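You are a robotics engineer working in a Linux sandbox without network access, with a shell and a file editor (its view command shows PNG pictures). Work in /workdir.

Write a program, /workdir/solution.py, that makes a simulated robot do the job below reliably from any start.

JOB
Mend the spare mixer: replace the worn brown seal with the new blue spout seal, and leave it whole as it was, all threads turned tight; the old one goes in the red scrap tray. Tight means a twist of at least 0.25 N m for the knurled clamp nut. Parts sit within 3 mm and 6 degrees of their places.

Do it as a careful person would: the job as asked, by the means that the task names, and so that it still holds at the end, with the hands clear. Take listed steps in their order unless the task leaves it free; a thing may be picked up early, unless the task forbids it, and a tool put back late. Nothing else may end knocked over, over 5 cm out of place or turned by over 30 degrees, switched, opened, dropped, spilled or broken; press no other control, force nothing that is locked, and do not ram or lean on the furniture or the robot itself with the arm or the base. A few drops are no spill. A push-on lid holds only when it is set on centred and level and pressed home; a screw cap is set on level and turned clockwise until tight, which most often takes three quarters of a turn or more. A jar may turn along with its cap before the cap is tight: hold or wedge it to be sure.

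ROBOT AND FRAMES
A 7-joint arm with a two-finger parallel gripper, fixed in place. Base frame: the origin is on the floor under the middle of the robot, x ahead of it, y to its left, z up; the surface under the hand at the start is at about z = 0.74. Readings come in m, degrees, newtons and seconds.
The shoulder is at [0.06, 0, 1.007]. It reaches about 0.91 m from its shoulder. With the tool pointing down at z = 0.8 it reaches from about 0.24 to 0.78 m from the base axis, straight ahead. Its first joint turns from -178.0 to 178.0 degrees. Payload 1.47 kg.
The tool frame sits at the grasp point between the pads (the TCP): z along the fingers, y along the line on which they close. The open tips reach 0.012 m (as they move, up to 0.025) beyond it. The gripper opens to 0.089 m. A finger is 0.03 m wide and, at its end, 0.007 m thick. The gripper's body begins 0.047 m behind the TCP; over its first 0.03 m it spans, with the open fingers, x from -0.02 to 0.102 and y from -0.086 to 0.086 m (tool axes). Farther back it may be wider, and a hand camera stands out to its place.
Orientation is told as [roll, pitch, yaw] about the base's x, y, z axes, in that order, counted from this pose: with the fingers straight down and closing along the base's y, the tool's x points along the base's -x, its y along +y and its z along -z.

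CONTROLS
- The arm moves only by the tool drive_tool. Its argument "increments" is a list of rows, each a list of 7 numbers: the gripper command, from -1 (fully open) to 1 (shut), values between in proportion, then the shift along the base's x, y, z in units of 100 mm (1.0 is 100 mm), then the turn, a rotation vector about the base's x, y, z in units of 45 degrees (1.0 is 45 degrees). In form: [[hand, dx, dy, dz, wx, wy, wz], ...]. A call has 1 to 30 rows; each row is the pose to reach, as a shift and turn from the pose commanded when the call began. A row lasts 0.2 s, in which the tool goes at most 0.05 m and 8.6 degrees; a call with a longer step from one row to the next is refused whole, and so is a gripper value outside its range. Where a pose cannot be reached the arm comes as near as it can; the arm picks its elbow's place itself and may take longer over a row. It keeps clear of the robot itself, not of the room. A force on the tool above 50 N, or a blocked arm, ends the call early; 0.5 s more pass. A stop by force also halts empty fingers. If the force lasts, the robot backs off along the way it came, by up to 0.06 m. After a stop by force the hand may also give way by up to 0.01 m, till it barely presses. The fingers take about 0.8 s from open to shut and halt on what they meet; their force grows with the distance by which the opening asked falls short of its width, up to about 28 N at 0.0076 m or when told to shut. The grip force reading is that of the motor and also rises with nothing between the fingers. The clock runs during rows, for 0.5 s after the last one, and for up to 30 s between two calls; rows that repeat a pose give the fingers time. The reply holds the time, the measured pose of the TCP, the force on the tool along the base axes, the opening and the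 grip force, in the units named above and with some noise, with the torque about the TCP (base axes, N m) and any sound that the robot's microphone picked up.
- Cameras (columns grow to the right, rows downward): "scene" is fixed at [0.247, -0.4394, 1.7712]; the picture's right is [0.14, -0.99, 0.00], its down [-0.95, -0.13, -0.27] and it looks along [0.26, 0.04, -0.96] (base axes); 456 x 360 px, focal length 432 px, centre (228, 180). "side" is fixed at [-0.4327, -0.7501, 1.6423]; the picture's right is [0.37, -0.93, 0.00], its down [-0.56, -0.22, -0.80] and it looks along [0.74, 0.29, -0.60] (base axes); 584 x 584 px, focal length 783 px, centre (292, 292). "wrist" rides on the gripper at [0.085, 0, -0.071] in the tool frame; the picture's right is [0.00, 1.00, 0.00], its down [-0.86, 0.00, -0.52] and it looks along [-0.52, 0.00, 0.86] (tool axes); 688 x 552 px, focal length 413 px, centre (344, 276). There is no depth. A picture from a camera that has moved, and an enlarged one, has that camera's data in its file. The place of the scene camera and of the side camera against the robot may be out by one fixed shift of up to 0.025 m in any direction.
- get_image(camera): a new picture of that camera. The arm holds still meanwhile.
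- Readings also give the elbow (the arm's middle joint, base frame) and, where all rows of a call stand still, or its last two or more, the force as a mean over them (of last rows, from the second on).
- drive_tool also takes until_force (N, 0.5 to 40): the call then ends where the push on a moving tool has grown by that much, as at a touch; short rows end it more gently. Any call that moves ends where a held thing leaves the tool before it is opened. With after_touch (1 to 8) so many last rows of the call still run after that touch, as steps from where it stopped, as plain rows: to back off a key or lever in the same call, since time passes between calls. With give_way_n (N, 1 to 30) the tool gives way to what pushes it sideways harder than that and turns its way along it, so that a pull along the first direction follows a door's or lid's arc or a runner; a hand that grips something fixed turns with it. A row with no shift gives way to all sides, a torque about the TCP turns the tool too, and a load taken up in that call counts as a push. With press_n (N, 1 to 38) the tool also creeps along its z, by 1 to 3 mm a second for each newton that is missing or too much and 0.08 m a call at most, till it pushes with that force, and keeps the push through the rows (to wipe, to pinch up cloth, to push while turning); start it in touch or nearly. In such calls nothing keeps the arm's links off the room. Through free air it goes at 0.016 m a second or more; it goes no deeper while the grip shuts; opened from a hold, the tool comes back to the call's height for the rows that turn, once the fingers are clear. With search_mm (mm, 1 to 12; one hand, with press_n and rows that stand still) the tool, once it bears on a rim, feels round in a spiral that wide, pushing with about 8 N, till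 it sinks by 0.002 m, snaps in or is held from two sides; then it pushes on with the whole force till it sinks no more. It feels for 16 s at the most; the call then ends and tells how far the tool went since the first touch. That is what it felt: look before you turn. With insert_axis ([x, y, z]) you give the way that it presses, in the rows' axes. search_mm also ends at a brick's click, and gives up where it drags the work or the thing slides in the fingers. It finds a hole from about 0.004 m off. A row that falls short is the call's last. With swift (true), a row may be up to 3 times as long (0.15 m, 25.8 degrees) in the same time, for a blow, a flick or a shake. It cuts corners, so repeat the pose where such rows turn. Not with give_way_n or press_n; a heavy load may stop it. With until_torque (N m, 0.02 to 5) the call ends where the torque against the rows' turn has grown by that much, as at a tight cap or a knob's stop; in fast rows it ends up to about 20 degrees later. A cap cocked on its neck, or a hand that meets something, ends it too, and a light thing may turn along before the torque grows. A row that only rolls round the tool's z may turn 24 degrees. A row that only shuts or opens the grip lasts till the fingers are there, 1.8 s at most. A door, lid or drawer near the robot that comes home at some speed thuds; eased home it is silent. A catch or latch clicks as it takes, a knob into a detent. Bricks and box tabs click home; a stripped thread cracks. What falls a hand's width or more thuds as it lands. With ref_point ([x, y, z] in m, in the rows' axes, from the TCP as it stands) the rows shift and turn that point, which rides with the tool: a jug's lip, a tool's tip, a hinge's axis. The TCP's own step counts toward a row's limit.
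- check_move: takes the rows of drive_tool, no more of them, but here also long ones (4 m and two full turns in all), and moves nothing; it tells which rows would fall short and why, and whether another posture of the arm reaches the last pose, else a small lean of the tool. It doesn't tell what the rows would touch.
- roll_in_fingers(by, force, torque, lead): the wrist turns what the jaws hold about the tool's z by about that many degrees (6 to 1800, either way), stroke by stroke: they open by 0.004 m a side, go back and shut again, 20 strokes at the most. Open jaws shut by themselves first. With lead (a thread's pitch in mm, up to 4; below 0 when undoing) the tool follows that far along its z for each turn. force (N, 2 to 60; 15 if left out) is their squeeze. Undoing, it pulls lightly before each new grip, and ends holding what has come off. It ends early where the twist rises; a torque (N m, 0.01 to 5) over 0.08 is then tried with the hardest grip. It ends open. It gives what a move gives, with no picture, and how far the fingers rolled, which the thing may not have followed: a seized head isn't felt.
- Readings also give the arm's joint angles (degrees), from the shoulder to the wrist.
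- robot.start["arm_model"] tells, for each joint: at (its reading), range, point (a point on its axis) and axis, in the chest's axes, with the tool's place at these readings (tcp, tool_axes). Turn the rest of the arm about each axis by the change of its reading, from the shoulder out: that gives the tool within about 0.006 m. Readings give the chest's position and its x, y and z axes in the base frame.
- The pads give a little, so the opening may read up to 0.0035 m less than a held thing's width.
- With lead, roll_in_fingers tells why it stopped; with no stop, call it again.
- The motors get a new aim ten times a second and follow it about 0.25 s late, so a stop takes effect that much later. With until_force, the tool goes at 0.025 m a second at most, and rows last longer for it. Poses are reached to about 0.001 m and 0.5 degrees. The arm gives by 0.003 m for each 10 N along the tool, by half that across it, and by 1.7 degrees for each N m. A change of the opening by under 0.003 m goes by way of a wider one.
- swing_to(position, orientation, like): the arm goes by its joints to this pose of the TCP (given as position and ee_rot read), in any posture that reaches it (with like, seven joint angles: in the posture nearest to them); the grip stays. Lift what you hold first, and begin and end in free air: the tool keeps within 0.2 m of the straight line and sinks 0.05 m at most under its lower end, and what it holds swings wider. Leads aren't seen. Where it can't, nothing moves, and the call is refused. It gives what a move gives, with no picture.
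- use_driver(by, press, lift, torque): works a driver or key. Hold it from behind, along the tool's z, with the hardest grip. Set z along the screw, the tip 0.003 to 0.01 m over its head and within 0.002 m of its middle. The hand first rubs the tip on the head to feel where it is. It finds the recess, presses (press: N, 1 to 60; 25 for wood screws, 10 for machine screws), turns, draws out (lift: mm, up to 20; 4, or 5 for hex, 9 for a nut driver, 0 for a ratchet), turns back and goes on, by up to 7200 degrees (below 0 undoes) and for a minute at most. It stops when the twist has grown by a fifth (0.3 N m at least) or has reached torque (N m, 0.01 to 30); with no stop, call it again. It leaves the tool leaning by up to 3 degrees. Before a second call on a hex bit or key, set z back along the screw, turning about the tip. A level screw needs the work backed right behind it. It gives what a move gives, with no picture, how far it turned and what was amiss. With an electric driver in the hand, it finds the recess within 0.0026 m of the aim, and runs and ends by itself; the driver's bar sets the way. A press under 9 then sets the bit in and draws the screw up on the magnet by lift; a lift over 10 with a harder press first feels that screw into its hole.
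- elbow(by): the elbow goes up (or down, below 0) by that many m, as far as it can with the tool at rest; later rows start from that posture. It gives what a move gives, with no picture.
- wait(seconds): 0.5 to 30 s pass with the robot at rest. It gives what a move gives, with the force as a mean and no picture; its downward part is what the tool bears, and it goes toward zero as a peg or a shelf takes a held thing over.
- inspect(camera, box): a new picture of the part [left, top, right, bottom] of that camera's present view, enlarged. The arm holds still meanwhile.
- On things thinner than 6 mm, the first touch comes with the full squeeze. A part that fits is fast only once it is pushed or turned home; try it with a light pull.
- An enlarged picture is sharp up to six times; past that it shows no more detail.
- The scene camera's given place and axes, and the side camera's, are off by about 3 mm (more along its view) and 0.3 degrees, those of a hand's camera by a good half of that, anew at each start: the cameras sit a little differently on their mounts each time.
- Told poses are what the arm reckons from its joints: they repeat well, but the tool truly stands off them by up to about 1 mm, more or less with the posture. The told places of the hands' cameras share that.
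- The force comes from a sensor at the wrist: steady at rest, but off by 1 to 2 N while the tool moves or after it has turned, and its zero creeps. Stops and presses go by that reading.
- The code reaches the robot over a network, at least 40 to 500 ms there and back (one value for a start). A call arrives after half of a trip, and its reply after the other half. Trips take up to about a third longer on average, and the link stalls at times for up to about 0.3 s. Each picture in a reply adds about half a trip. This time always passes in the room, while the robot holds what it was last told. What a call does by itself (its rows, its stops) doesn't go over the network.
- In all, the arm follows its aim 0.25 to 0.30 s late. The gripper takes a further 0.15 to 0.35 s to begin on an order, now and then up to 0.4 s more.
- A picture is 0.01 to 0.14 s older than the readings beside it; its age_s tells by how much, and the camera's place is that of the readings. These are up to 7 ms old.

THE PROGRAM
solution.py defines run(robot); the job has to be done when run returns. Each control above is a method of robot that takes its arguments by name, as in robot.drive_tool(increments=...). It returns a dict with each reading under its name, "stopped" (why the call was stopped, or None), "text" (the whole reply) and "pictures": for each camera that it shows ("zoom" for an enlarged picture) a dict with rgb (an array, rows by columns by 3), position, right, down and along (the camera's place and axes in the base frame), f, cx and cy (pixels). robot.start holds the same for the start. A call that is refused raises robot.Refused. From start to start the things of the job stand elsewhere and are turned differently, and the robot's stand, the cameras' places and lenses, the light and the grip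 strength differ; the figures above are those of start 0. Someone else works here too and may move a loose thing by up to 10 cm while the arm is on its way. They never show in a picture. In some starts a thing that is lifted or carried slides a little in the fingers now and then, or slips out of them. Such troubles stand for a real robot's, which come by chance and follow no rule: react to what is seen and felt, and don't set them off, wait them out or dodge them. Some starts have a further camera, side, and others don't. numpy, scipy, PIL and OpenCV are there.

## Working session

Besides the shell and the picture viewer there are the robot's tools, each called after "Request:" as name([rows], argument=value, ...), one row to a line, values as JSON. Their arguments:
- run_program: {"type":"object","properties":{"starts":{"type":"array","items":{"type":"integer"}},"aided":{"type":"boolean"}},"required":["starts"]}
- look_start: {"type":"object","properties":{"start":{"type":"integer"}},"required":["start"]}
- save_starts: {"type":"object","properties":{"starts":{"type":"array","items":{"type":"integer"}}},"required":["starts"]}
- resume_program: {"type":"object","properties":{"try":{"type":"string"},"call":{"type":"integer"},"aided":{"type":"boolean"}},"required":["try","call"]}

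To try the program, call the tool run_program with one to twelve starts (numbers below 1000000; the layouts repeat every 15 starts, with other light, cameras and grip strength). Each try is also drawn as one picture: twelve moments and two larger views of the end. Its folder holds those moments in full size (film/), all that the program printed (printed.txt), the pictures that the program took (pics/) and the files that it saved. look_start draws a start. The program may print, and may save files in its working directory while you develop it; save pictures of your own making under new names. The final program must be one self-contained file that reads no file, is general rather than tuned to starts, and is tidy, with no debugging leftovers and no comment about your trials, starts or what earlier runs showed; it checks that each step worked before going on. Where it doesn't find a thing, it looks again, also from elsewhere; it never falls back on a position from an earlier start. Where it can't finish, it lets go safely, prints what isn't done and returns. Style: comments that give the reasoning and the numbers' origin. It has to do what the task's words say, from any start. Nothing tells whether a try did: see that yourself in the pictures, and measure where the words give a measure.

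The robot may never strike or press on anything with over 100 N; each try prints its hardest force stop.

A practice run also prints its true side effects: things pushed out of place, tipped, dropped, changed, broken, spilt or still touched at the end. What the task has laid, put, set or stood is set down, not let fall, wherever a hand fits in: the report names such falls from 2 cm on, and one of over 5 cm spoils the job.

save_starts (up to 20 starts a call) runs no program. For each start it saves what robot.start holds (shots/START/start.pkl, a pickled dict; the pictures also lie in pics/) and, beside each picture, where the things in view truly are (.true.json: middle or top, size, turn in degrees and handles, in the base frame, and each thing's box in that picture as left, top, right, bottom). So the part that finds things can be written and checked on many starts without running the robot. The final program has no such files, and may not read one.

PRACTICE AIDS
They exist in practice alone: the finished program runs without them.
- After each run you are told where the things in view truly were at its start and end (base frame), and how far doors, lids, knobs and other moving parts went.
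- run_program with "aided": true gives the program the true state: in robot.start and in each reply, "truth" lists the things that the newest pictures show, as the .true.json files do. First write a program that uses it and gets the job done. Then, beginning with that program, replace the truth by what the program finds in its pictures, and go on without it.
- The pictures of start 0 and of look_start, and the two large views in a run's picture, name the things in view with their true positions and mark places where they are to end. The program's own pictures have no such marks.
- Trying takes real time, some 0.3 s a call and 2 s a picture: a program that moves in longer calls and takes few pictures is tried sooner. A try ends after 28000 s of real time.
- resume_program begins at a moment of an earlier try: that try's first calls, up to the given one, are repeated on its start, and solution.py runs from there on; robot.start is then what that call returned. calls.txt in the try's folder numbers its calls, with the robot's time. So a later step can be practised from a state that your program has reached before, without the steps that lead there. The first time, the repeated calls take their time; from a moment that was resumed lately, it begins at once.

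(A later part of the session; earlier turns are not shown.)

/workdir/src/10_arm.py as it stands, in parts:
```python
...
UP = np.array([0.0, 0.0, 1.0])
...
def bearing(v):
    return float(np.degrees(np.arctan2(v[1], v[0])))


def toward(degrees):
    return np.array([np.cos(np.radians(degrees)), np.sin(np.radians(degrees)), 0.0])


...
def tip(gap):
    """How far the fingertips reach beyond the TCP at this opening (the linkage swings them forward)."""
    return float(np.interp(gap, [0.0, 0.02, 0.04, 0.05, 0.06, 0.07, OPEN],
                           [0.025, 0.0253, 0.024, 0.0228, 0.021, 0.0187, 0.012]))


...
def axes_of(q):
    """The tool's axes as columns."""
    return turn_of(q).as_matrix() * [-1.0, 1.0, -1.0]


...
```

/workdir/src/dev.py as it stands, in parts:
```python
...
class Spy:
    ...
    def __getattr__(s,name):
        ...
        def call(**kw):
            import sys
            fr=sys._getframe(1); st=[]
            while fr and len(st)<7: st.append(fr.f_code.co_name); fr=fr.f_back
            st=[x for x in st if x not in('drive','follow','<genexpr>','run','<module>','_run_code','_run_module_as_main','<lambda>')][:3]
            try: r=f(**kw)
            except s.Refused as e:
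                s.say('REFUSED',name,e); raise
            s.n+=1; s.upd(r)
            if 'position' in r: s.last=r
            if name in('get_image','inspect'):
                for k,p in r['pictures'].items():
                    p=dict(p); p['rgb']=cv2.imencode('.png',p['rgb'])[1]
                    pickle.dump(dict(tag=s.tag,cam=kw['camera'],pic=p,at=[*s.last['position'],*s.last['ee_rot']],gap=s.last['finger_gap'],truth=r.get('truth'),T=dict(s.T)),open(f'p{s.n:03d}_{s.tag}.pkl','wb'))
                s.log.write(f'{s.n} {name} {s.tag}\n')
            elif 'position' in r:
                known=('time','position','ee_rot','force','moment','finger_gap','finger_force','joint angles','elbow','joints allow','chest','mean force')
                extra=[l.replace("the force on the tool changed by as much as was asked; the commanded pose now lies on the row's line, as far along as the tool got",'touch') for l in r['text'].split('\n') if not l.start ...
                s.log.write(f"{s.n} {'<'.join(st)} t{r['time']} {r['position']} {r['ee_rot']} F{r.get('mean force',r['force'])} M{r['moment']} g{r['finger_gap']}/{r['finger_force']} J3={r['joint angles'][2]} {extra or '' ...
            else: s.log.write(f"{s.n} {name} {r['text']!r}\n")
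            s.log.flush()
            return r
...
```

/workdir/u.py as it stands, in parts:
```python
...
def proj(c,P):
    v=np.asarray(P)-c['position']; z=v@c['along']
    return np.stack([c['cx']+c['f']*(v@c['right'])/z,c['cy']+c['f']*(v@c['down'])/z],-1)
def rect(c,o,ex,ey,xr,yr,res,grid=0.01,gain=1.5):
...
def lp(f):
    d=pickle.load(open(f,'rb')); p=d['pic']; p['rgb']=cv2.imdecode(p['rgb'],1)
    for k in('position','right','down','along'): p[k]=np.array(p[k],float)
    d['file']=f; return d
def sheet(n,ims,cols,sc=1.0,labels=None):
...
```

```bash
cd /workdir && sed -i "s/'chest','mean force')/'chest','mean force','stops so far')/" src/dev.py; grep -v get_image runs/017_start2/log.txt | sed "s/ J3=[-0-9.]*//; s/'size': \[[^]]*\], //" | grep -E "^    |^[1-8] " | cut -c1-560
```

```text
1  t652.8 [0.6705,0.1207,0.8889] [-0.1,0.2,-171.9] F[0.12,-0.27,-0.09] M[0.03,0.02,-0.01] g0.0715/0.1 ['stops so far: 2,the hardest at 54 N','fingers rolled: 63.0','strokes: 3','stopped: the twist at the wrist rose to the torque asked for']
    {'name': 'knurled clamp nut', 'centre': [0.67, 0.12, 0.874], 'yaw': 154.0, 'tilt': 0, 'foot_top_z': [0.863, 0.886]}
3  t666.3 [0.6706,0.1209,0.8888] [-0.1,0.0,-172.8] F[0.03,-0.12,-0.21] M[0.04,0.02,0.0] g0.0708/0.1 ['stops so far: 2,the hardest at 54 N','fingers rolled: 0.0','strokes: 2','stopped: the twist at the wrist rose to the torque asked for']
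    {'name': 'knurled clamp nut', 'centre': [0.67, 0.12, 0.874], 'yaw': 152.0, 'tilt': 0, 'foot_top_z': [0.863, 0.886]}
5  t681.4 [0.6706,0.1206,0.8885] [-0.1,-0.2,158.2] F[-0.04,-0.12,0.04] M[0.03,0.02,0.0] g0.0708/0.1 ['stops so far: 2,the hardest at 54 N','fingers rolled: 21.0','strokes: 2','stopped: the twist at the wrist rose to the torque asked for']
    {'name': 'knurled clamp nut', 'centre': [0.67, 0.12, 0.874], 'yaw': 149.0, 'tilt': 0, 'foot_top_z': [0.862, 0.886]}
7  t704.4 [0.6718,0.1206,0.8904] [-0.1,-0.4,139.0] F[-0.2,-0.43,-0.07] M[0.04,0.0,-0.01] g0.0713/0.0 ['stops so far: 2,the hardest at 54 N','fingers rolled: 200.0','strokes: 3']
    {'name': 'knurled clamp nut', 'centre': [0.67, 0.12, 0.874], 'yaw': 147.0, 'tilt': 0, 'foot_top_z': [0.862, 0.886]}
    E0 [-0.4 -0.3 -0. ]
    E [-0.5 -0.1 -0. ] [0.  0.1 0. ]
    E [ 0.1 -0.3 -0.7] [0.  0.1 0. ]
    E [0.3 0.2 0.9] [0.  0.1 0. ]
    Edown [  0.2   0.6 -19. ]
    E0 [-0.2  0.1  0.1]
    E [-0.3 -0.  -0.1] [0.1 0.1 0. ]
    E [ 0.1 -0.3  0.4] [0.1 0.1 0. ]
    E [-0.6 -0.  -0. ] [0.1 0.1 0. ]
    Edown [ -0.5   0.3 -20.2]
    E0 [-0.2 -0.6 -0.5]
    E [-0.7 -0.3 -0.4] [0.  0.1 0. ]
    E [ 0.1 -0.3  0.8] [0.  0.1 0. ]
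    E [-0.3  0.2 -0.8] [0.  0.1 0. ]
    Edown [  0.1   0.7 -20.6]
    E0 [-0.  -0.3 -0.3]
    E [-0.5  0.2 -0.6] [0.  0.1 0. ]
    E [ 0.2 -0.3  0.3] [0.  0.1 0. ]
    E [-0.3 -0.2 -0. ] [0.  0.1 0. ]
    Edown [ -0.    0.2 -19.9]
    E0 [-0.4 -0.2  0.1]
    E [-0.2 -0.4 -0.3] [0.  0.1 0. ]
    E [ 0.5 -0.   0.2] [0.1 0.1 0. ]
    E [-0.7  0.3  0.2] [0.1 0.1 0. ]
    Edown [ -0.5   0.1 -20.3]
```

```bash
cd /workdir && python3 -c "
from u import *
D='runs/015_start13/'
M=np.array([0.67,0.0714,0])
a=rect(lp(D+'p165_x.pkl')['pic'],M+[0,0,0.772],[0,-1,0],[1,0,0],[-0.1,0.1],[-0.06,0.06],0.00025,gain=1.3)
b=rect(lp(D+'p016_x.pkl')['pic'],M+[0,0,0.922],[0,-1,0],[1,0,0],[-0.04,0.16],[-0.06,0.06],0.00025,gain=1.3)
ims=[rect(lp(glob.glob(D+'*zside_'+t+'.pkl')[0])['pic'],M,[-1,0,0],[0,0,1],[-0.032,0.032],[z-0.036,z+0.036],0.00016,grid=0.005,gain=1.3) for t,z in [('handle',0.905),('nut',0.884),('ring',0.872),('old',0.83)]]
sheet('a.png',[a,b,np.hstack(ims[:2]),np.hstack(ims[2:])],2)
"
```

```text
(no output)
```

View /workdir/pics/a.png

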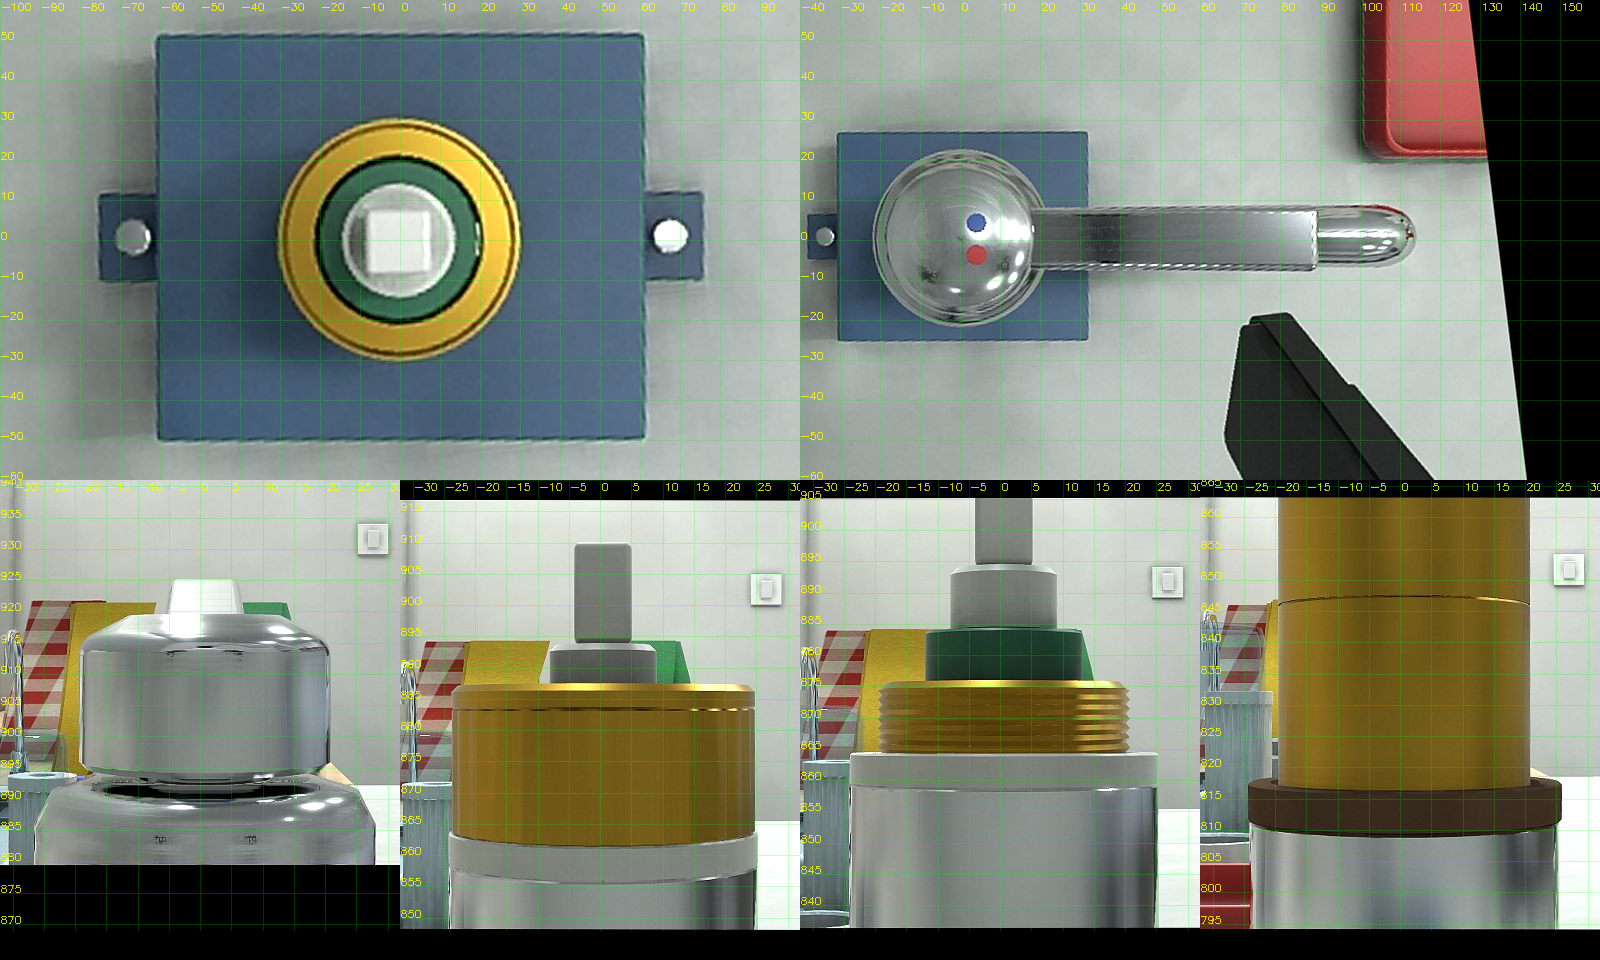

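```bash
cd /workdir && cat > src/20_shapes.py <<'E'


def frame(origin=(0, 0, 0), yaw=0.0, pitch=0.0, roll=0.0):
    """A 4 x 4 placement."""
    place = np.eye(4)
    place[:3, :3] = Rotation.from_euler("xyz", [roll, pitch, yaw], degrees=True).as_matrix()
    place[:3, 3] = origin
    return place


def carried(place, points):
    return np.asarray(points) @ place[:3, :3].T + place[:3, 3]


def local(place, points):
    return (np.asarray(points) - place[:3, 3]) @ place[:3, :3]


def along_line(a, b, spacing):
    """Points on a straight edge, each with the edge's direction."""
    length = np.linalg.norm(b - a)
    n = int(length / spacing)
    return np.hstack([a + np.outer((np.arange(n) + 0.5) / max(n, 1), b - a), np.tile((b - a) / length, (n, 1))])


class Lathe:
    """A solid of revolution. `section` is its outline, (r, z) in mm, anticlockwise; `sharp` lists the corners
    that show as an edge from any side, the others only where they are its skyline."""

    def __init__(self, section, sharp=(), place=frame()):
        self.section, self.sharp, self.place = np.array(section) / 1000.0, sharp, place

    def contains(self, points):
        p = local(self.place, points)
        r, z = np.hypot(p[..., 0], p[..., 1]), p[..., 2]
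        inside = np.zeros(r.shape, bool)
        for (r0, z0), (r1, z1) in zip(self.section, np.roll(self.section, -1, 0)):
            if z0 != z1:
                inside ^= ((z0 > z) != (z1 > z)) & (r < r0 + (z - z0) * (r1 - r0) / (z1 - z0))
        return inside

    def edges(self, eye):
        eye, found = local(self.place, eye), []
        sides = np.roll(self.section, -1, 0) - self.section
        for i, (r, z) in enumerate(self.section):
            angle = np.linspace(0, 2 * np.pi, int(2 * np.pi * r / 0.002), endpoint=False)
            c, s = np.cos(angle), np.sin(angle)
            faces = [dz * (eye[0] * c + eye[1] * s - r) > dr * (eye[2] - z) for dr, dz in (sides[i - 1], sides[i])]
            shows = faces[0] | faces[1] if i in self.sharp else faces[0] ^ faces[1]
            found.append(np.stack([r * c, r * s, 0 * c + z, -s, c, 0 * c], 1)[shows])
            dr, dz = sides[i]
            reach, need = dz * np.hypot(eye[0], eye[1]), dz * r + dr * (eye[2] - z)
            if abs(need) < reach:                  # the line of sight grazes this cone along two lines
                for sign in (-1, 1):
                    out = toward(bearing(eye) + sign * np.degrees(np.arccos(need / reach)))
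                    found.append(along_line(out * r + UP * z, out * (r + dr) + UP * (z + dz), 0.002))
        return np.vstack(found)


class Slab:
    """A box that hangs from its top face, whose four edges show; sizes in mm."""

    def __init__(self, length, width, depth, place):
        self.half, self.place = np.array([length, width, depth]) / 2000.0, place

    def contains(self, points):
        return (np.abs(local(self.place, points) + UP * self.half[2]) < self.half).all(-1)

    def edges(self, eye):
        corners = self.half * np.array([[1, 1, 0], [-1, 1, 0], [-1, -1, 0], [1, -1, 0]])
        return np.vstack([along_line(corners[i - 1], corners[i], 0.003) for i in range(4)])


def outline(shape, place, view):
    """The points on a shape's edges that this view shows, and the edges' directions there."""
    eye = local(place, view.eye)
    edges = [(solid.place, solid.edges(eye)) for solid in shape]
    points = np.vstack([carried(own, e[:, :3]) for own, e in edges])
    ways = np.vstack([e[:, 3:] @ own[:3, :3].T for own, e in edges])
    sight = (eye - points) / np.linalg.norm(eye - points, axis=1, keepdims=True)
    steps = points[:, None] + sight[:, None] * np.geomspace(0.0007, 0.07, 40)[:, None]
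    shows = ~np.any([solid.contains(steps).any(1) for solid in shape], 0)
    points, ways = carried(place, points[shows]), ways[shows] @ place[:3, :3].T
    shows = view.shows(points)
    return points[shows], ways[shows]


def band(inner, outer, height, sharp=(0, 1, 2, 3)):
    return Lathe([(inner, 0), (outer, 0), (outer, height), (inner, height)], sharp)


# The shapes, as measured on the mixer: origin on the axis at the part's foot, x toward the spout.
SEAL = [band(20.8, 25, 6)]
RING = [band(20.8, 24.5, 5)]
NUT = [Lathe([(20.5, 0), (24, 0), (24, 22.7), (23.2, 23.5), (9.7, 23.5), (9.2, 23), (9.2, 20), (20.5, 20)], (0, 1, 3, 4))]
DOME = [Lathe([(25, 0), (27.5, 0), (27.5, 15), (26.7, 18), (25, 21), (18, 24), (10.5, 24), (10.5, 21), (25, 16)],
              (0, 1, 6))]
HANDLE = [Lathe([(0, 0), (19, 0), (20, 1), (20, 18), (18, 21), (12, 24), (0, 24)]),
          Lathe([(0, 0), (2.5, 0), (2.5, 0.2), (0, 0.2)], (2,), frame([0.004, 0.004, 0.024])),
          Lathe([(0, 0), (2.5, 0), (2.5, 0.2), (0, 0.2)], (2,), frame([0.004, -0.004, 0.024])),
          Slab(72, 15, 5, frame([0.0505, 0, 0.0268], pitch=-11))]
SPOUT = [band(20.8, 24.5, 41),
         Lathe([(0, 0), (10.5, 0), (10.5, 125), (0, 125)], (), frame([0.024, 0, 0.0187], pitch=74.3))]
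PLATE = [Slab(120, 100, 5, frame([0, 0, 0.035]))]
POST = [Lathe([(13.5, -60), (20, -60), (20, -1), (18.5, 0), (13.5, 0)], (3, 4)),
        Lathe([(0, 0), (12.5, 0), (12.5, 8), (8.5, 8), (8.5, 18), (0, 18)], (2, 3))]
E
cat > src/30_vision.py <<'E'


class View:
    """A picture of the hand camera, with the tool's pose and opening at that moment."""

    def __init__(self, picture, tool, gap, mount):
        self.rgb = np.asarray(picture["rgb"], np.float32)
        self.tool, self.gap = tool, gap
        self.eye = np.array(picture["position"]) + tool[:3, :3] @ mount
        self.axes = np.array([picture["right"], picture["down"], picture["along"]])
        self.f, self.centre = picture["f"], np.array([picture["cx"], picture["cy"]]) - 0.5
        # The square root evens out the grain and lifts the contrast between dark colours.
        tone = cv2.GaussianBlur(np.sqrt(self.rgb + 4.0), (0, 0), 0.8)
        self.slopes = [cv2.Sobel(tone, cv2.CV_32F, *d, scale=1 / 8) for d in ((1, 0), (0, 1))]

    def pixels(self, points):
        p = (points - self.eye) @ self.axes.T
        return self.centre + self.f * p[..., :2] / np.maximum(p[..., 2:], 1e-6)

    def shows(self, points):
        """Which points lie in the picture and not behind a finger."""
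        uv = self.pixels(points)
        shows = ((uv > 2) & (uv < np.array(self.rgb.shape[1::-1]) - 3)).all(-1)
        eye, p = local(self.tool, self.eye), local(self.tool, points)
        for x in (-0.016, -0.008, 0.0, 0.008, 0.016):
            share = (eye[0] - x) / np.maximum(eye[0] - p[..., 0], 1e-6)
            out = np.abs(eye[1] + share * (p[..., 1] - eye[1])) - self.gap / 2
            back = tip(self.gap) + 0.002 - (eye[2] + share * (p[..., 2] - eye[2]))
            shows &= ~((share < 1) & (back > 0) & (out > -0.001) & (out < np.maximum(0.013, 1.5 * back - 0.035)))
        return shows


def sample(image, uv):
    uv = uv.astype(np.float32)
    return cv2.remap(image, uv[..., 0], uv[..., 1], cv2.INTER_LINEAR)


def edges_across(view, uv, normals, reach):
    """For every pixel on the line across each outline point: where the nearest like-turned edge lies on that
    line, and how clear it is (0 to 1)."""
    t = np.arange(-reach, reach + 1.0)
    gx, gy = (sample(g, uv[:, None] + normals[:, None] * t[:, None]) for g in view.slopes)
    nx, ny = normals[:, :1, None], normals[:, 1:, None]
    across, lengthwise = np.linalg.norm(gx * nx + gy * ny, axis=2), np.linalg.norm(gy * nx - gx * ny, axis=2)
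    before, after = np.roll(across, 1, 1), np.roll(across, -1, 1)
    clear = across ** 2 / (across ** 2 + 0.15 ** 2) * np.exp(-(2.5 * lengthwise / (across + 1e-6)) ** 2)
    peak = (across > before) & (across >= after) & (clear > 0.15)
    peak[:, [0, -1]] = False
    where = t + 0.5 * (after - before) / np.maximum(2 * across - before - after, 1e-6)
    nearest = ndimage.distance_transform_edt(~peak, (1e4, 1), return_distances=False, return_indices=True)[1]
    return np.take_along_axis(where * peak, nearest, 1), np.take_along_axis(clear * peak, nearest, 1)


def freedom(shift, turn, axes=np.eye(3)):
    """How far a thing may be off: mm along and degrees about the given axes, as columns of small moves."""
    spread = np.concatenate([np.array(shift) / 1000.0, np.radians(turn)])
    return (np.kron(np.eye(2), axes) * spread)[:, spread > 0]


def nudged(place, move):
    place = place.copy()
    place[:3, :3] = Rotation.from_rotvec(move[3:]).as_matrix() @ place[:3, :3]
    place[:3, 3] += move[:3]
    return place


def snap(view, shape, place, free, starts, drawn):
    """From each start (in units of `free`), pull the outline onto the picture's edges by robust least squares.
    `drawn` is how far `place` already is from the guess. Returns the moves and their scores, best first."""
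    points, ways = outline(shape, place, view)
    if len(points) < 20:
        return starts[:1], np.zeros(1)
    uv = view.pixels(points)
    normals = (view.pixels(points + 1e-4 * ways) - uv)[:, ::-1] * [1, -1]
    normals /= np.linalg.norm(normals, axis=1, keepdims=True)
    rates = np.stack([((view.pixels(points + 0.01 * (m[:3] + np.cross(m[3:], points - place[:3, 3]))) - uv)
                       * normals).sum(1) / 0.01 for m in free.T], 1)
    reach = int(min(np.abs(starts @ rates.T).max(), 120)) + 8
    where, clear = edges_across(view, uv, normals, reach)
    rows, moves, n = np.arange(len(uv)), starts.copy(), free.shape[1]
    squares = (rates[:, :, None] * rates[:, None, :]).reshape(len(uv), -1)
    for blur in (6.0, 4.0, 3.0, 2.0, 1.5, 1.2, 1.0, 1.0, 1.0):
        t = moves @ rates.T
        at = np.clip(np.rint(t).astype(int) + reach, 0, 2 * reach)
        miss = where[rows, at] - t
        weight = clear[rows, at] * np.exp(-0.5 * (miss / blur) ** 2)
        normal = (weight @ squares).reshape(-1, n, n) + 8.0 * np.eye(n)
        moves += np.linalg.solve(normal, ((weight * miss) @ rates - 8.0 * (moves + drawn))[..., None])[..., 0]
    scores = weight.mean(1) - 0.002 * ((moves + drawn) ** 2).sum(1)
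    order = np.argsort(-scores)
    return moves[order], scores[order]


def fit(view, shape, guess, free, tries=200):
    """The placement near `guess` whose outline lies best on the picture's edges, and the share of it that does."""
    n = free.shape[1]
    starts = np.random.default_rng(0).normal(size=(tries, n)) * np.linspace(0, 1.2, tries)[:, None] ** 0.5
    moves, _ = snap(view, shape, guess, free, starts, np.zeros(n))
    best = (guess, 0.0)
    for _ in range(4):                             # the rates hold only near the guess: redo the best few in place
        if not len(moves):
            break
        move = moves[0]
        moves = moves[np.linalg.norm(moves - move, axis=1) > 0.4]
        for share, count in ((0.5, 40), (0.2, 15), (0.0, 1)):
            more, scores = snap(view, shape, nudged(guess, free @ move), free, starts[:count] * share, move)
            move = move + more[0]
        if scores[0] > best[1]:
            best = (nudged(guess, free @ move), float(scores[0]))
    return best
E
cat >> src/10_arm.py <<'E'


def tool_frame(q):
    place = frame(q[:3])
    place[:3, :3] = axes_of(q)
    return place
E
cat > v.py <<'E'
from u import *
import time
for _f in sorted(glob.glob('src/[0-9]*.py')): exec(compile(open(_f).read(),_f,'exec'))
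RUNS=sorted(glob.glob('runs/01[345]_start*'),key=lambda s:int(s.split('start')[1]))
def vw(f,mount=np.zeros(3)):
    d=lp(f); v=View(d['pic'],tool_frame(np.array(d['at'])),d['gap'],d.get('mount',mount) if mount is None or not np.any(mount) else mount); v.d=d; return v
def draw(v,shape,place,half=110,sc=2,more=()):
    p,_=outline(shape,place,v); uv=v.pixels(p)
    c=np.rint(v.pixels(carried(place,[0,0,0.01]))).astype(int)
    im=cv2.copyMakeBorder(np.clip(v.rgb*1.25,0,255).astype(np.uint8),900,900,900,900,0)[c[1]+900-half:c[1]+900+half,c[0]+900-half:c[0]+900+half]
    im=cv2.resize(im,None,fx=sc,fy=sc,interpolation=cv2.INTER_CUBIC if sc>1 else cv2.INTER_AREA)
    for s,pl in more: uv=np.vstack([uv,v.pixels(outline(s,pl,v)[0])])
    for q in (uv-c+half+0.5)*sc-0.5: cv2.circle(im,tuple(np.rint(q*16).astype(int).tolist()),12,(255,0,255),-1,cv2.LINE_AA,4)
    return im
def tilt(T): return np.degrees(np.arccos(np.clip(T[2,2],-1,1)))
E
cat > t_hand.py <<'E'
from v import *
import sys
P=dict(handle=(HANDLE,0.027,0,'mixer handle'),dome=(DOME,0.025,0,'dome cover'),nut=(NUT,0.027,0,'knurled clamp nut'),ring=(RING,0.0238,0,'slide ring'),spout=(SPOUT,0.039,0.048,'swivel spout'),new=(SEAL,0,0,'blue spout seal'))
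ims=[];lab=[]
for k in sys.argv[1].split(','):
  sh,dz,dx,name=P[k]
  for D in RUNS:
    s=D[9:]+' '+k
    for w in('held','low'):
        fs=glob.glob(f'{D}/p*_{w}_{k}.pkl')
        if not fs: continue
        v=vw(fs[0]); t0=time.time()
        X=frame([dx,0,dz],pitch=180) if k!='new' else frame([-0.015,0,tip(0.05)],pitch=135)@frame([0,0,0.003])
        T,sc=fit(v,sh,v.tool@X,freedom([3,2,5],[2,8,2 if k in('handle','spout') else 0],v.tool[:3,:3]))
        Y=np.linalg.inv(v.tool)@T; ax=X[:3,:3].T@Y[:3,2]
        s+=' | %s d%s tilt%s sc%.2f true%d'%(w,np.round((Y-X)[:3,3]*1000,1),np.round(np.degrees(ax[:2]),1),sc,v.d['T'][name]['tilt'])
        if w=='held' and D[14:] in sys.argv[2].split(','): ims.append(draw(v,sh,T,125,1.5)); lab.append(D[9:])
    print(s)
print(time.time()-t0)
sheet('a.png',ims,4,1,lab)
E
python3 t_hand.py nut,ring,dome,handle,spout,new 3,10
```

```text
start0 nut | held d[-1.2 -1.2  0.1] tilt[-0.4  0.7] sc0.68 true0 | low d[-1.1 -1.3  0.2] tilt[-0.7  0.7] sc0.68 true0
start1 nut | held d[-2.7 -0.5 -1. ] tilt[-0.2 -0.6] sc0.63 true1 | low d[-2.8 -0.7 -0.8] tilt[-0.4 -0.4] sc0.67 true0
start3 nut | held d[-1.1  2.4 -0.7] tilt[-0.5  0. ] sc0.68 true0 | low d[-1.3  2.7 -0.5] tilt[-0.8  0.1] sc0.69 true0
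start4 nut | held d[-0.5  1.6  0.3] tilt[-0.5 -0.3] sc0.65 true0 | low d[-0.2  1.5  0.1] tilt[-0.8 -0.1] sc0.69 true0
start5 nut | held d[-0.5  2.2  0. ] tilt[7.  0.4] sc0.15 true1
start6 nut | held d[-1.8 -0.3  0.6] tilt[ 0.1 -0.1] sc0.61 true0 | low d[-1.9 -0.3  0.4] tilt[-0.2 -0.1] sc0.64 true0
start7 nut | held d[-0.7 -0.  -2.6] tilt[-0.1  0. ] sc0.63 true0 | low d[-1.1 -0.2 -2.6] tilt[-0.5  0. ] sc0.64 true0
start8 nut | held d[-1.2  1.5  0.3] tilt[-0.5  0. ] sc0.69 true0 | low d[-1.2  1.7  0.4] tilt[-0.7  0.2] sc0.70 true0
start9 nut | held d[-1.5  0.5  0.2] tilt[-0.1  0.3] sc0.66 true0 | low d[-1.8  0.7  0.1] tilt[-0.3  0.4] sc0.70 true0
start10 nut | held d[-1.7  0.9 -1.3] tilt[-0.3 -0.2] sc0.66 true0 | low d[-1.9  0.8 -1.7] tilt[-0.6 -0.1] sc0.67 true0
start11 nut | held d[-0.2 -1.9  0.4] tilt[-0.4 -0.1] sc0.68 true0 | low d[-0.8 -2.1  0.1] tilt[-0.8  0.2] sc0.69 true0
start12 nut | held d[-1.5 -1.6 -1.7] tilt[-0.7 -0.2] sc0.65 true0 | low d[-1.5 -1.5 -1.7] tilt[-0.9 -0.1] sc0.67 true0
start13 nut | held d[ 0.1 -0.3 -1.8] tilt[-0.3  0. ] sc0.67 true0 | low d[-0.4 -0.3 -2. ] tilt[-0.4  0.1] sc0.69 true0
start0 ring | held d[-1.2 -1.1 -0.4] tilt[0.6 0.5] sc0.61 true2 | low d[-1.1 -1.5 -1. ] tilt[ 1.  -0.1] sc0.59 true2
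start1 ring | held d[-3.9 -0.9 -2.5] tilt[ 0.8 -0.2] sc0.63 true2 | low d[-3.7 -0.8 -3. ] tilt[ 0.8 -0.5] sc0.56 true2
start3 ring | held d[-1.1  2.5 -1.1] tilt[ 1.  -0.2] sc0.59 true2 | low d[-1.   2.4 -1.1] tilt[ 0.8 -0.4] sc0.58 true2
start4 ring | held d[-0.8  1.6 -1.1] tilt[1.2 0.1] sc0.62 true2 | low d[-0.7  1.5 -1.2] tilt[ 0.8 -0.1] sc0.59 true2
start5 ring | held d[ 0.6 -2.  -2.6] tilt[ 1.  -0.2] sc0.63 true2 | low d[ 0.8 -1.5 -2.7] tilt[ 0.9 -0.2] sc0.59 true2
start6 ring | held d[-1.8 -0.5  0.1] tilt[ 0.9 -0.3] sc0.58 true2 | low d[-1.5 -0.3 -0.5] tilt[ 0.7 -0.5] sc0.52 true2
start7 ring | held d[-2.9 -0.3 -3.4] tilt[ 0.5 -0. ] sc0.60 true2 | low d[-2.9  0.  -3.3] tilt[ 0.6 -0.1] sc0.59 true2
start8 ring | held d[-0.8  1.4 -0.8] tilt[1.  0.2] sc0.62 true2 | low d[-1.1  1.3 -1.3] tilt[1.  0.1] sc0.61 true2
start9 ring | held d[-1.4  0.1 -0.9] tilt[1.2 0.5] sc0.60 true2 | low d[-0.8  0.5 -1.1] tilt[1.1 0.2] sc0.60 true2
start10 ring | held d[-1.8  0.9 -2. ] tilt[ 0.6 -0.1] sc0.62 true2 | low d[-1.9  0.8 -2.2] tilt[ 0.7 -0.2] sc0.59 true2
start11 ring | held d[-0.5 -2.4 -1. ] tilt[0.8 0.2] sc0.62 true2 | low d[-0.4 -2.3 -0.9] tilt[ 0.7 -0. ] sc0.61 true2
start12 ring | held d[-1.3 -1.5 -2.3] tilt[ 0.3 -0.3] sc0.61 true2 | low d[-0.9 -1.6 -2.8] tilt[ 0.5 -0.1] sc0.57 true2
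start13 ring | held d[-0.6 -0.5 -2.7] tilt[1.  0.1] sc0.62 true2 | low d[-0.7 -0.6 -3.1] tilt[0.9 0. ] sc0.59 true2
start0 dome | held d[-1.2 -1.   0.2] tilt[-0.9  0.1] sc0.63 true0 | low d[-1.1 -0.8  0.2] tilt[-0.4  0.8] sc0.61 true0
start1 dome | held d[-2.7 -0.5 -1.1] tilt[-0.9 -0.4] sc0.62 true0 | low d[-2.6 -0.7 -1. ] tilt[-0.4  0.4] sc0.57 true0
start3 dome | held d[-1.5  2.8 -0. ] tilt[-0.7 -0.7] sc0.60 true0 | low d[-1.1  2.2  0.1] tilt[-0.4  0.4] sc0.55 true0
start4 dome | held d[-0.6  1.5 -0.4] tilt[-0.9 -0.4] sc0.59 true0 | low d[-0.6  1.4 -0. ] tilt[-0.6  0.5] sc0.49 true0
start5 dome | held d[ 0.8 -1.6 -1.9] tilt[-1.  -0.6] sc0.65 true0 | low d[ 1.1 -1.6 -1.5] tilt[-0.5  0.2] sc0.56 true0
start6 dome | held d[-2.5 -0.3  0.1] tilt[-1.  -0.5] sc0.62 true0 | low d[-2.3 -0.7  0.2] tilt[-0.5 -0. ] sc0.53 true0
start7 dome | held d[-1.6  0.3 -2.6] tilt[-1.  -0.2] sc0.63 true0 | low d[-1.4  0.5 -3. ] tilt[-0.9 -0.1] sc0.52 true0
start8 dome | held d[-1.3  1.4  0. ] tilt[-1.1 -0.3] sc0.63 true0 | low d[-0.9  1.6 -0.4] tilt[-0.7  0.8] sc0.54 true0
start9 dome | held d[-2.1  0.5 -0. ] tilt[-0.9  0. ] sc0.66 true0 | low d[-2.   0.4 -0.5] tilt[-0.8  0.1] sc0.60 true0
start10 dome | held d[-0.3  1.7  8.4] tilt[-4.1 -2.8] sc0.59 true5 | low d[-0.3  1.8  7.9] tilt[-3.9 -3.1] sc0.55 true5
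start11 dome | held d[-0.5 -2.  -0.3] tilt[-1.1 -0.2] sc0.63 true0 | low d[-0.3 -2.7  0.1] tilt[-0.6  0.5] sc0.58 true0
start12 dome | held d[-1.8 -1.5 -2.5] tilt[-1.7 -0.5] sc0.64 true1 | low d[-1.5 -1.6 -2.6] tilt[-1.3  0.3] sc0.59 true1
start13 dome | held d[-0.5 -0.4 -1.7] tilt[-1.  -0.2] sc0.63 true0 | low d[-0.4 -0.6 -1.8] tilt[-0.4  0.6] sc0.59 true0
start0 handle | held d[-0.5 -0.8 -0.2] tilt[-0.6  0.2] sc0.70 true0 | low d[-0.3 -0.6 -0.2] tilt[-0.2  0.1] sc0.67 true0
start1 handle | held d[-1.  -0.5  5.3] tilt[16.3 -1.4] sc0.63 true17 | low d[-0.5 -0.6  5.2] tilt[16.7 -1. ] sc0.62 true17
start3 handle | held d[-0.8  2.7 -1.2] tilt[-0.5 -0. ] sc0.65 true0 | low d[-0.5  2.5 -0.7] tilt[2.8 0.6] sc0.65 true0
start4 handle | held d[ 0.3  1.4 -0.3] tilt[-0.8  0.1] sc0.61 true0 | low d[0.9 1.1 0.3] tilt[2.2 0.8] sc0.64 true0
start5 handle | held d[ 1.3 -1.7 -1.2] tilt[-0.5 -0.3] sc0.66 true0 | low d[ 1.3 -1.4 -2.2] tilt[-0.2 -0.4] sc0.61 true0
start6 handle | held d[-1.  -0.2  0.1] tilt[ 0.9 -0.1] sc0.66 true0 | low d[-0.2 -0.5  0.4] tilt[2.7 0.3] sc0.66 true0
start7 handle | held d[-0.2  0.2 -3.3] tilt[-0. -0.] sc0.65 true0 | low d[-0.4 -0.1 -3.5] tilt[-0.1 -0.3] sc0.65 true0
start8 handle | held d[ 0.1  1.3 -0.5] tilt[-0.5  0.1] sc0.70 true0 | low d[ 0.1  1.6 -0.3] tilt[0.  0.1] sc0.70 true0
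start9 handle | held d[-1.   0.6 -1.2] tilt[0.1 0.1] sc0.68 true0 | low d[-1.1  0.9 -1.1] tilt[0.2 0. ] sc0.68 true0
start10 handle | held d[ 0.6  1.  -2.1] tilt[-0.1  0.1] sc0.71 true0 | low d[ 0.7  1.  -2.1] tilt[ 0.1 -0.1] sc0.68 true0
start11 handle | held d[ 0.7 -1.8  0.3] tilt[-0.5 -0.1] sc0.69 true0 | low d[ 1.1 -2.2 -0.2] tilt[-0.  -0.2] sc0.69 true0
start12 handle | held d[-0.6 -1.7 -2. ] tilt[-0.4 -0.2] sc0.67 true0 | low d[-0.3 -1.3 -2.1] tilt[-0.4 -0.4] sc0.68 true0
start13 handle | held d[ 0.7 -0.5 -2.1] tilt[-0.4 -0. ] sc0.69 true0 | low d[ 0.6 -0.5 -2.4] tilt[-0.1 -0.1] sc0.66 true0
start0 spout | held d[-0.4 -1.3  0.5] tilt[1.9 0.3] sc0.55 true2 | low d[ 0.3 -1.6  0.4] tilt[1.8 0.3] sc0.52 true11
start1 spout | held d[-1.1 -0.7 -1.9] tilt[ 1.8 -0.3] sc0.52 true2 | low d[-1.8 -0.7 -1.3] tilt[1.2 0.2] sc0.45 true11
start3 spout | held d[ 0.8  2.5 -0.4] tilt[ 1.7 -0.2] sc0.52 true2 | low d[ 1.5  2.4 -0.4] tilt[ 1.8 -0.2] sc0.49 true11
start4 spout | held d[ 0.6  1.4 -0.6] tilt[1.7 0.1] sc0.52 true2 | low d[ 0.8  1.4 -0.3] tilt[1.7 0.1] sc0.46 true10
start5 spout | held d[ 2.4 -1.6 -2.2] tilt[ 2.1 -0.3] sc0.49 true2 | low d[ 2.2 -2.  -2. ] tilt[1.9 0.1] sc0.47 true11
start6 spout | held d[-0.1 -0.5 -0.3] tilt[ 2.2 -0.2] sc0.49 true2 | low d[-0.3 -0.8 -0.2] tilt[ 2.  -0.2] sc0.45 true11
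start7 spout | held d[-0.1 -0.4 -3.3] tilt[2. 0.] sc0.55 true2 | low d[-0.4 -0.4 -3. ] tilt[1.5 0.2] sc0.49 true11
start8 spout | held d[ 1.2  1.3 -1.1] tilt[2.  0.1] sc0.56 true2 | low d[ 1.1  1.2 -0.5] tilt[1.6 0.3] sc0.53 true11
start9 spout | held d[-0.6  0.7 -1.4] tilt[ 2.1 -0.1] sc0.55 true2 | low d[-0.4  0.6 -1. ] tilt[ 1.8 -0.1] sc0.50 true10
start10 spout | held d[ 0.3  0.7 -2.9] tilt[1.8 0.1] sc0.54 true1 | low d[ 0.5  1.  -3. ] tilt[ 1.6 -0.1] sc0.51 true10
start11 spout | held d[ 1.5 -2.1 -1.5] tilt[2.1 0.1] sc0.54 true2 | low d[ 1.6 -2.2 -1.1] tilt[ 1.9 -0. ] sc0.50 true11
start12 spout | held d[ 0.9 -1.3 -2.8] tilt[ 1.6 -0.2] sc0.52 true2 | low d[-0.  -1.9 -2. ] tilt[1.1 0.1] sc0.47 true11
start13 spout | held d[ 1.9 -0.4  4.3] tilt[4.3 0.1] sc0.58 true4 | low d[ 2.  -0.7  4.3] tilt[ 4.  -0.1] sc0.53 true13
start0 new | held d[ 0.8 -1.2 -0.1] tilt[-3.9 -0.3] sc0.59 true0 | low d[-0.1 -1.3  0.8] tilt[-0.9 -0.3] sc0.58 true0
start1 new | held d[-0.7 -0.5 -1.3] tilt[-2.4 -0.1] sc0.59 true0 | low d[-0.8 -0.4 -1. ] tilt[-1.  -0.2] sc0.55 true0
start3 new | held d[-0.6  3.2 -1.1] tilt[-3.9 -0. ] sc0.59 true1 | low d[-0.5  3.3 -1.6] tilt[-2.3  0.3] sc0.55 true1
start4 new | held d[ 2.3  0.9 -0. ] tilt[-3.1  0.3] sc0.53 true3 | low d[ 2.1  0.7 -0.2] tilt[-3.   0.2] sc0.53 true3
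start5 new | held d[ 0.7 -1.5 -2.5] tilt[-3.7 -0.1] sc0.59 true0 | low d[-0.2 -1.6 -2. ] tilt[-0.9 -0.5] sc0.57 true0
start6 new | held d[-2.2 -0.5  1.4] tilt[-3.9 -0.2] sc0.58 true0 | low d[-2.3 -0.4  1.3] tilt[-2.7 -0.1] sc0.50 true0
start7 new | held d[-0.3 -0.9 -2.9] tilt[-4.2 -0.1] sc0.58 true0 | low d[-0.3 -0.3 -2.8] tilt[-2.3  0.4] sc0.56 true0
start8 new | held d[1.7 1.3 0.4] tilt[-3.3  0. ] sc0.60 true1 | low d[1.2 1.4 0.6] tilt[0.8 0.3] sc0.60 true1
start9 new | held d[-1.6  0.5 -0.9] tilt[-3.6 -0.1] sc0.60 true1 | low d[-1.9  0.1 -0.2] tilt[ 0.2 -0.1] sc0.57 true1
start10 new | held d[ 1.5  1.9 -2.4] tilt[-2.9  0.1] sc0.65 true3 | low d[-0.2  1.4 -2. ] tilt[-0.6 -0.1] sc0.57 true3
start11 new | held d[-0.  -2.   3.1] tilt[-3.9 -0.3] sc0.57 true0 | low d[-0.3 -2.4  3.3] tilt[-1.6 -0.2] sc0.60 true0
start12 new | held d[ 0.5 -0.9 -1.8] tilt[-4.6 -0.1] sc0.60 true0 | low d[-0.1 -0.7 -1.6] tilt[-1. -0.] sc0.56 true0
start13 new
0.05433082580566406
```

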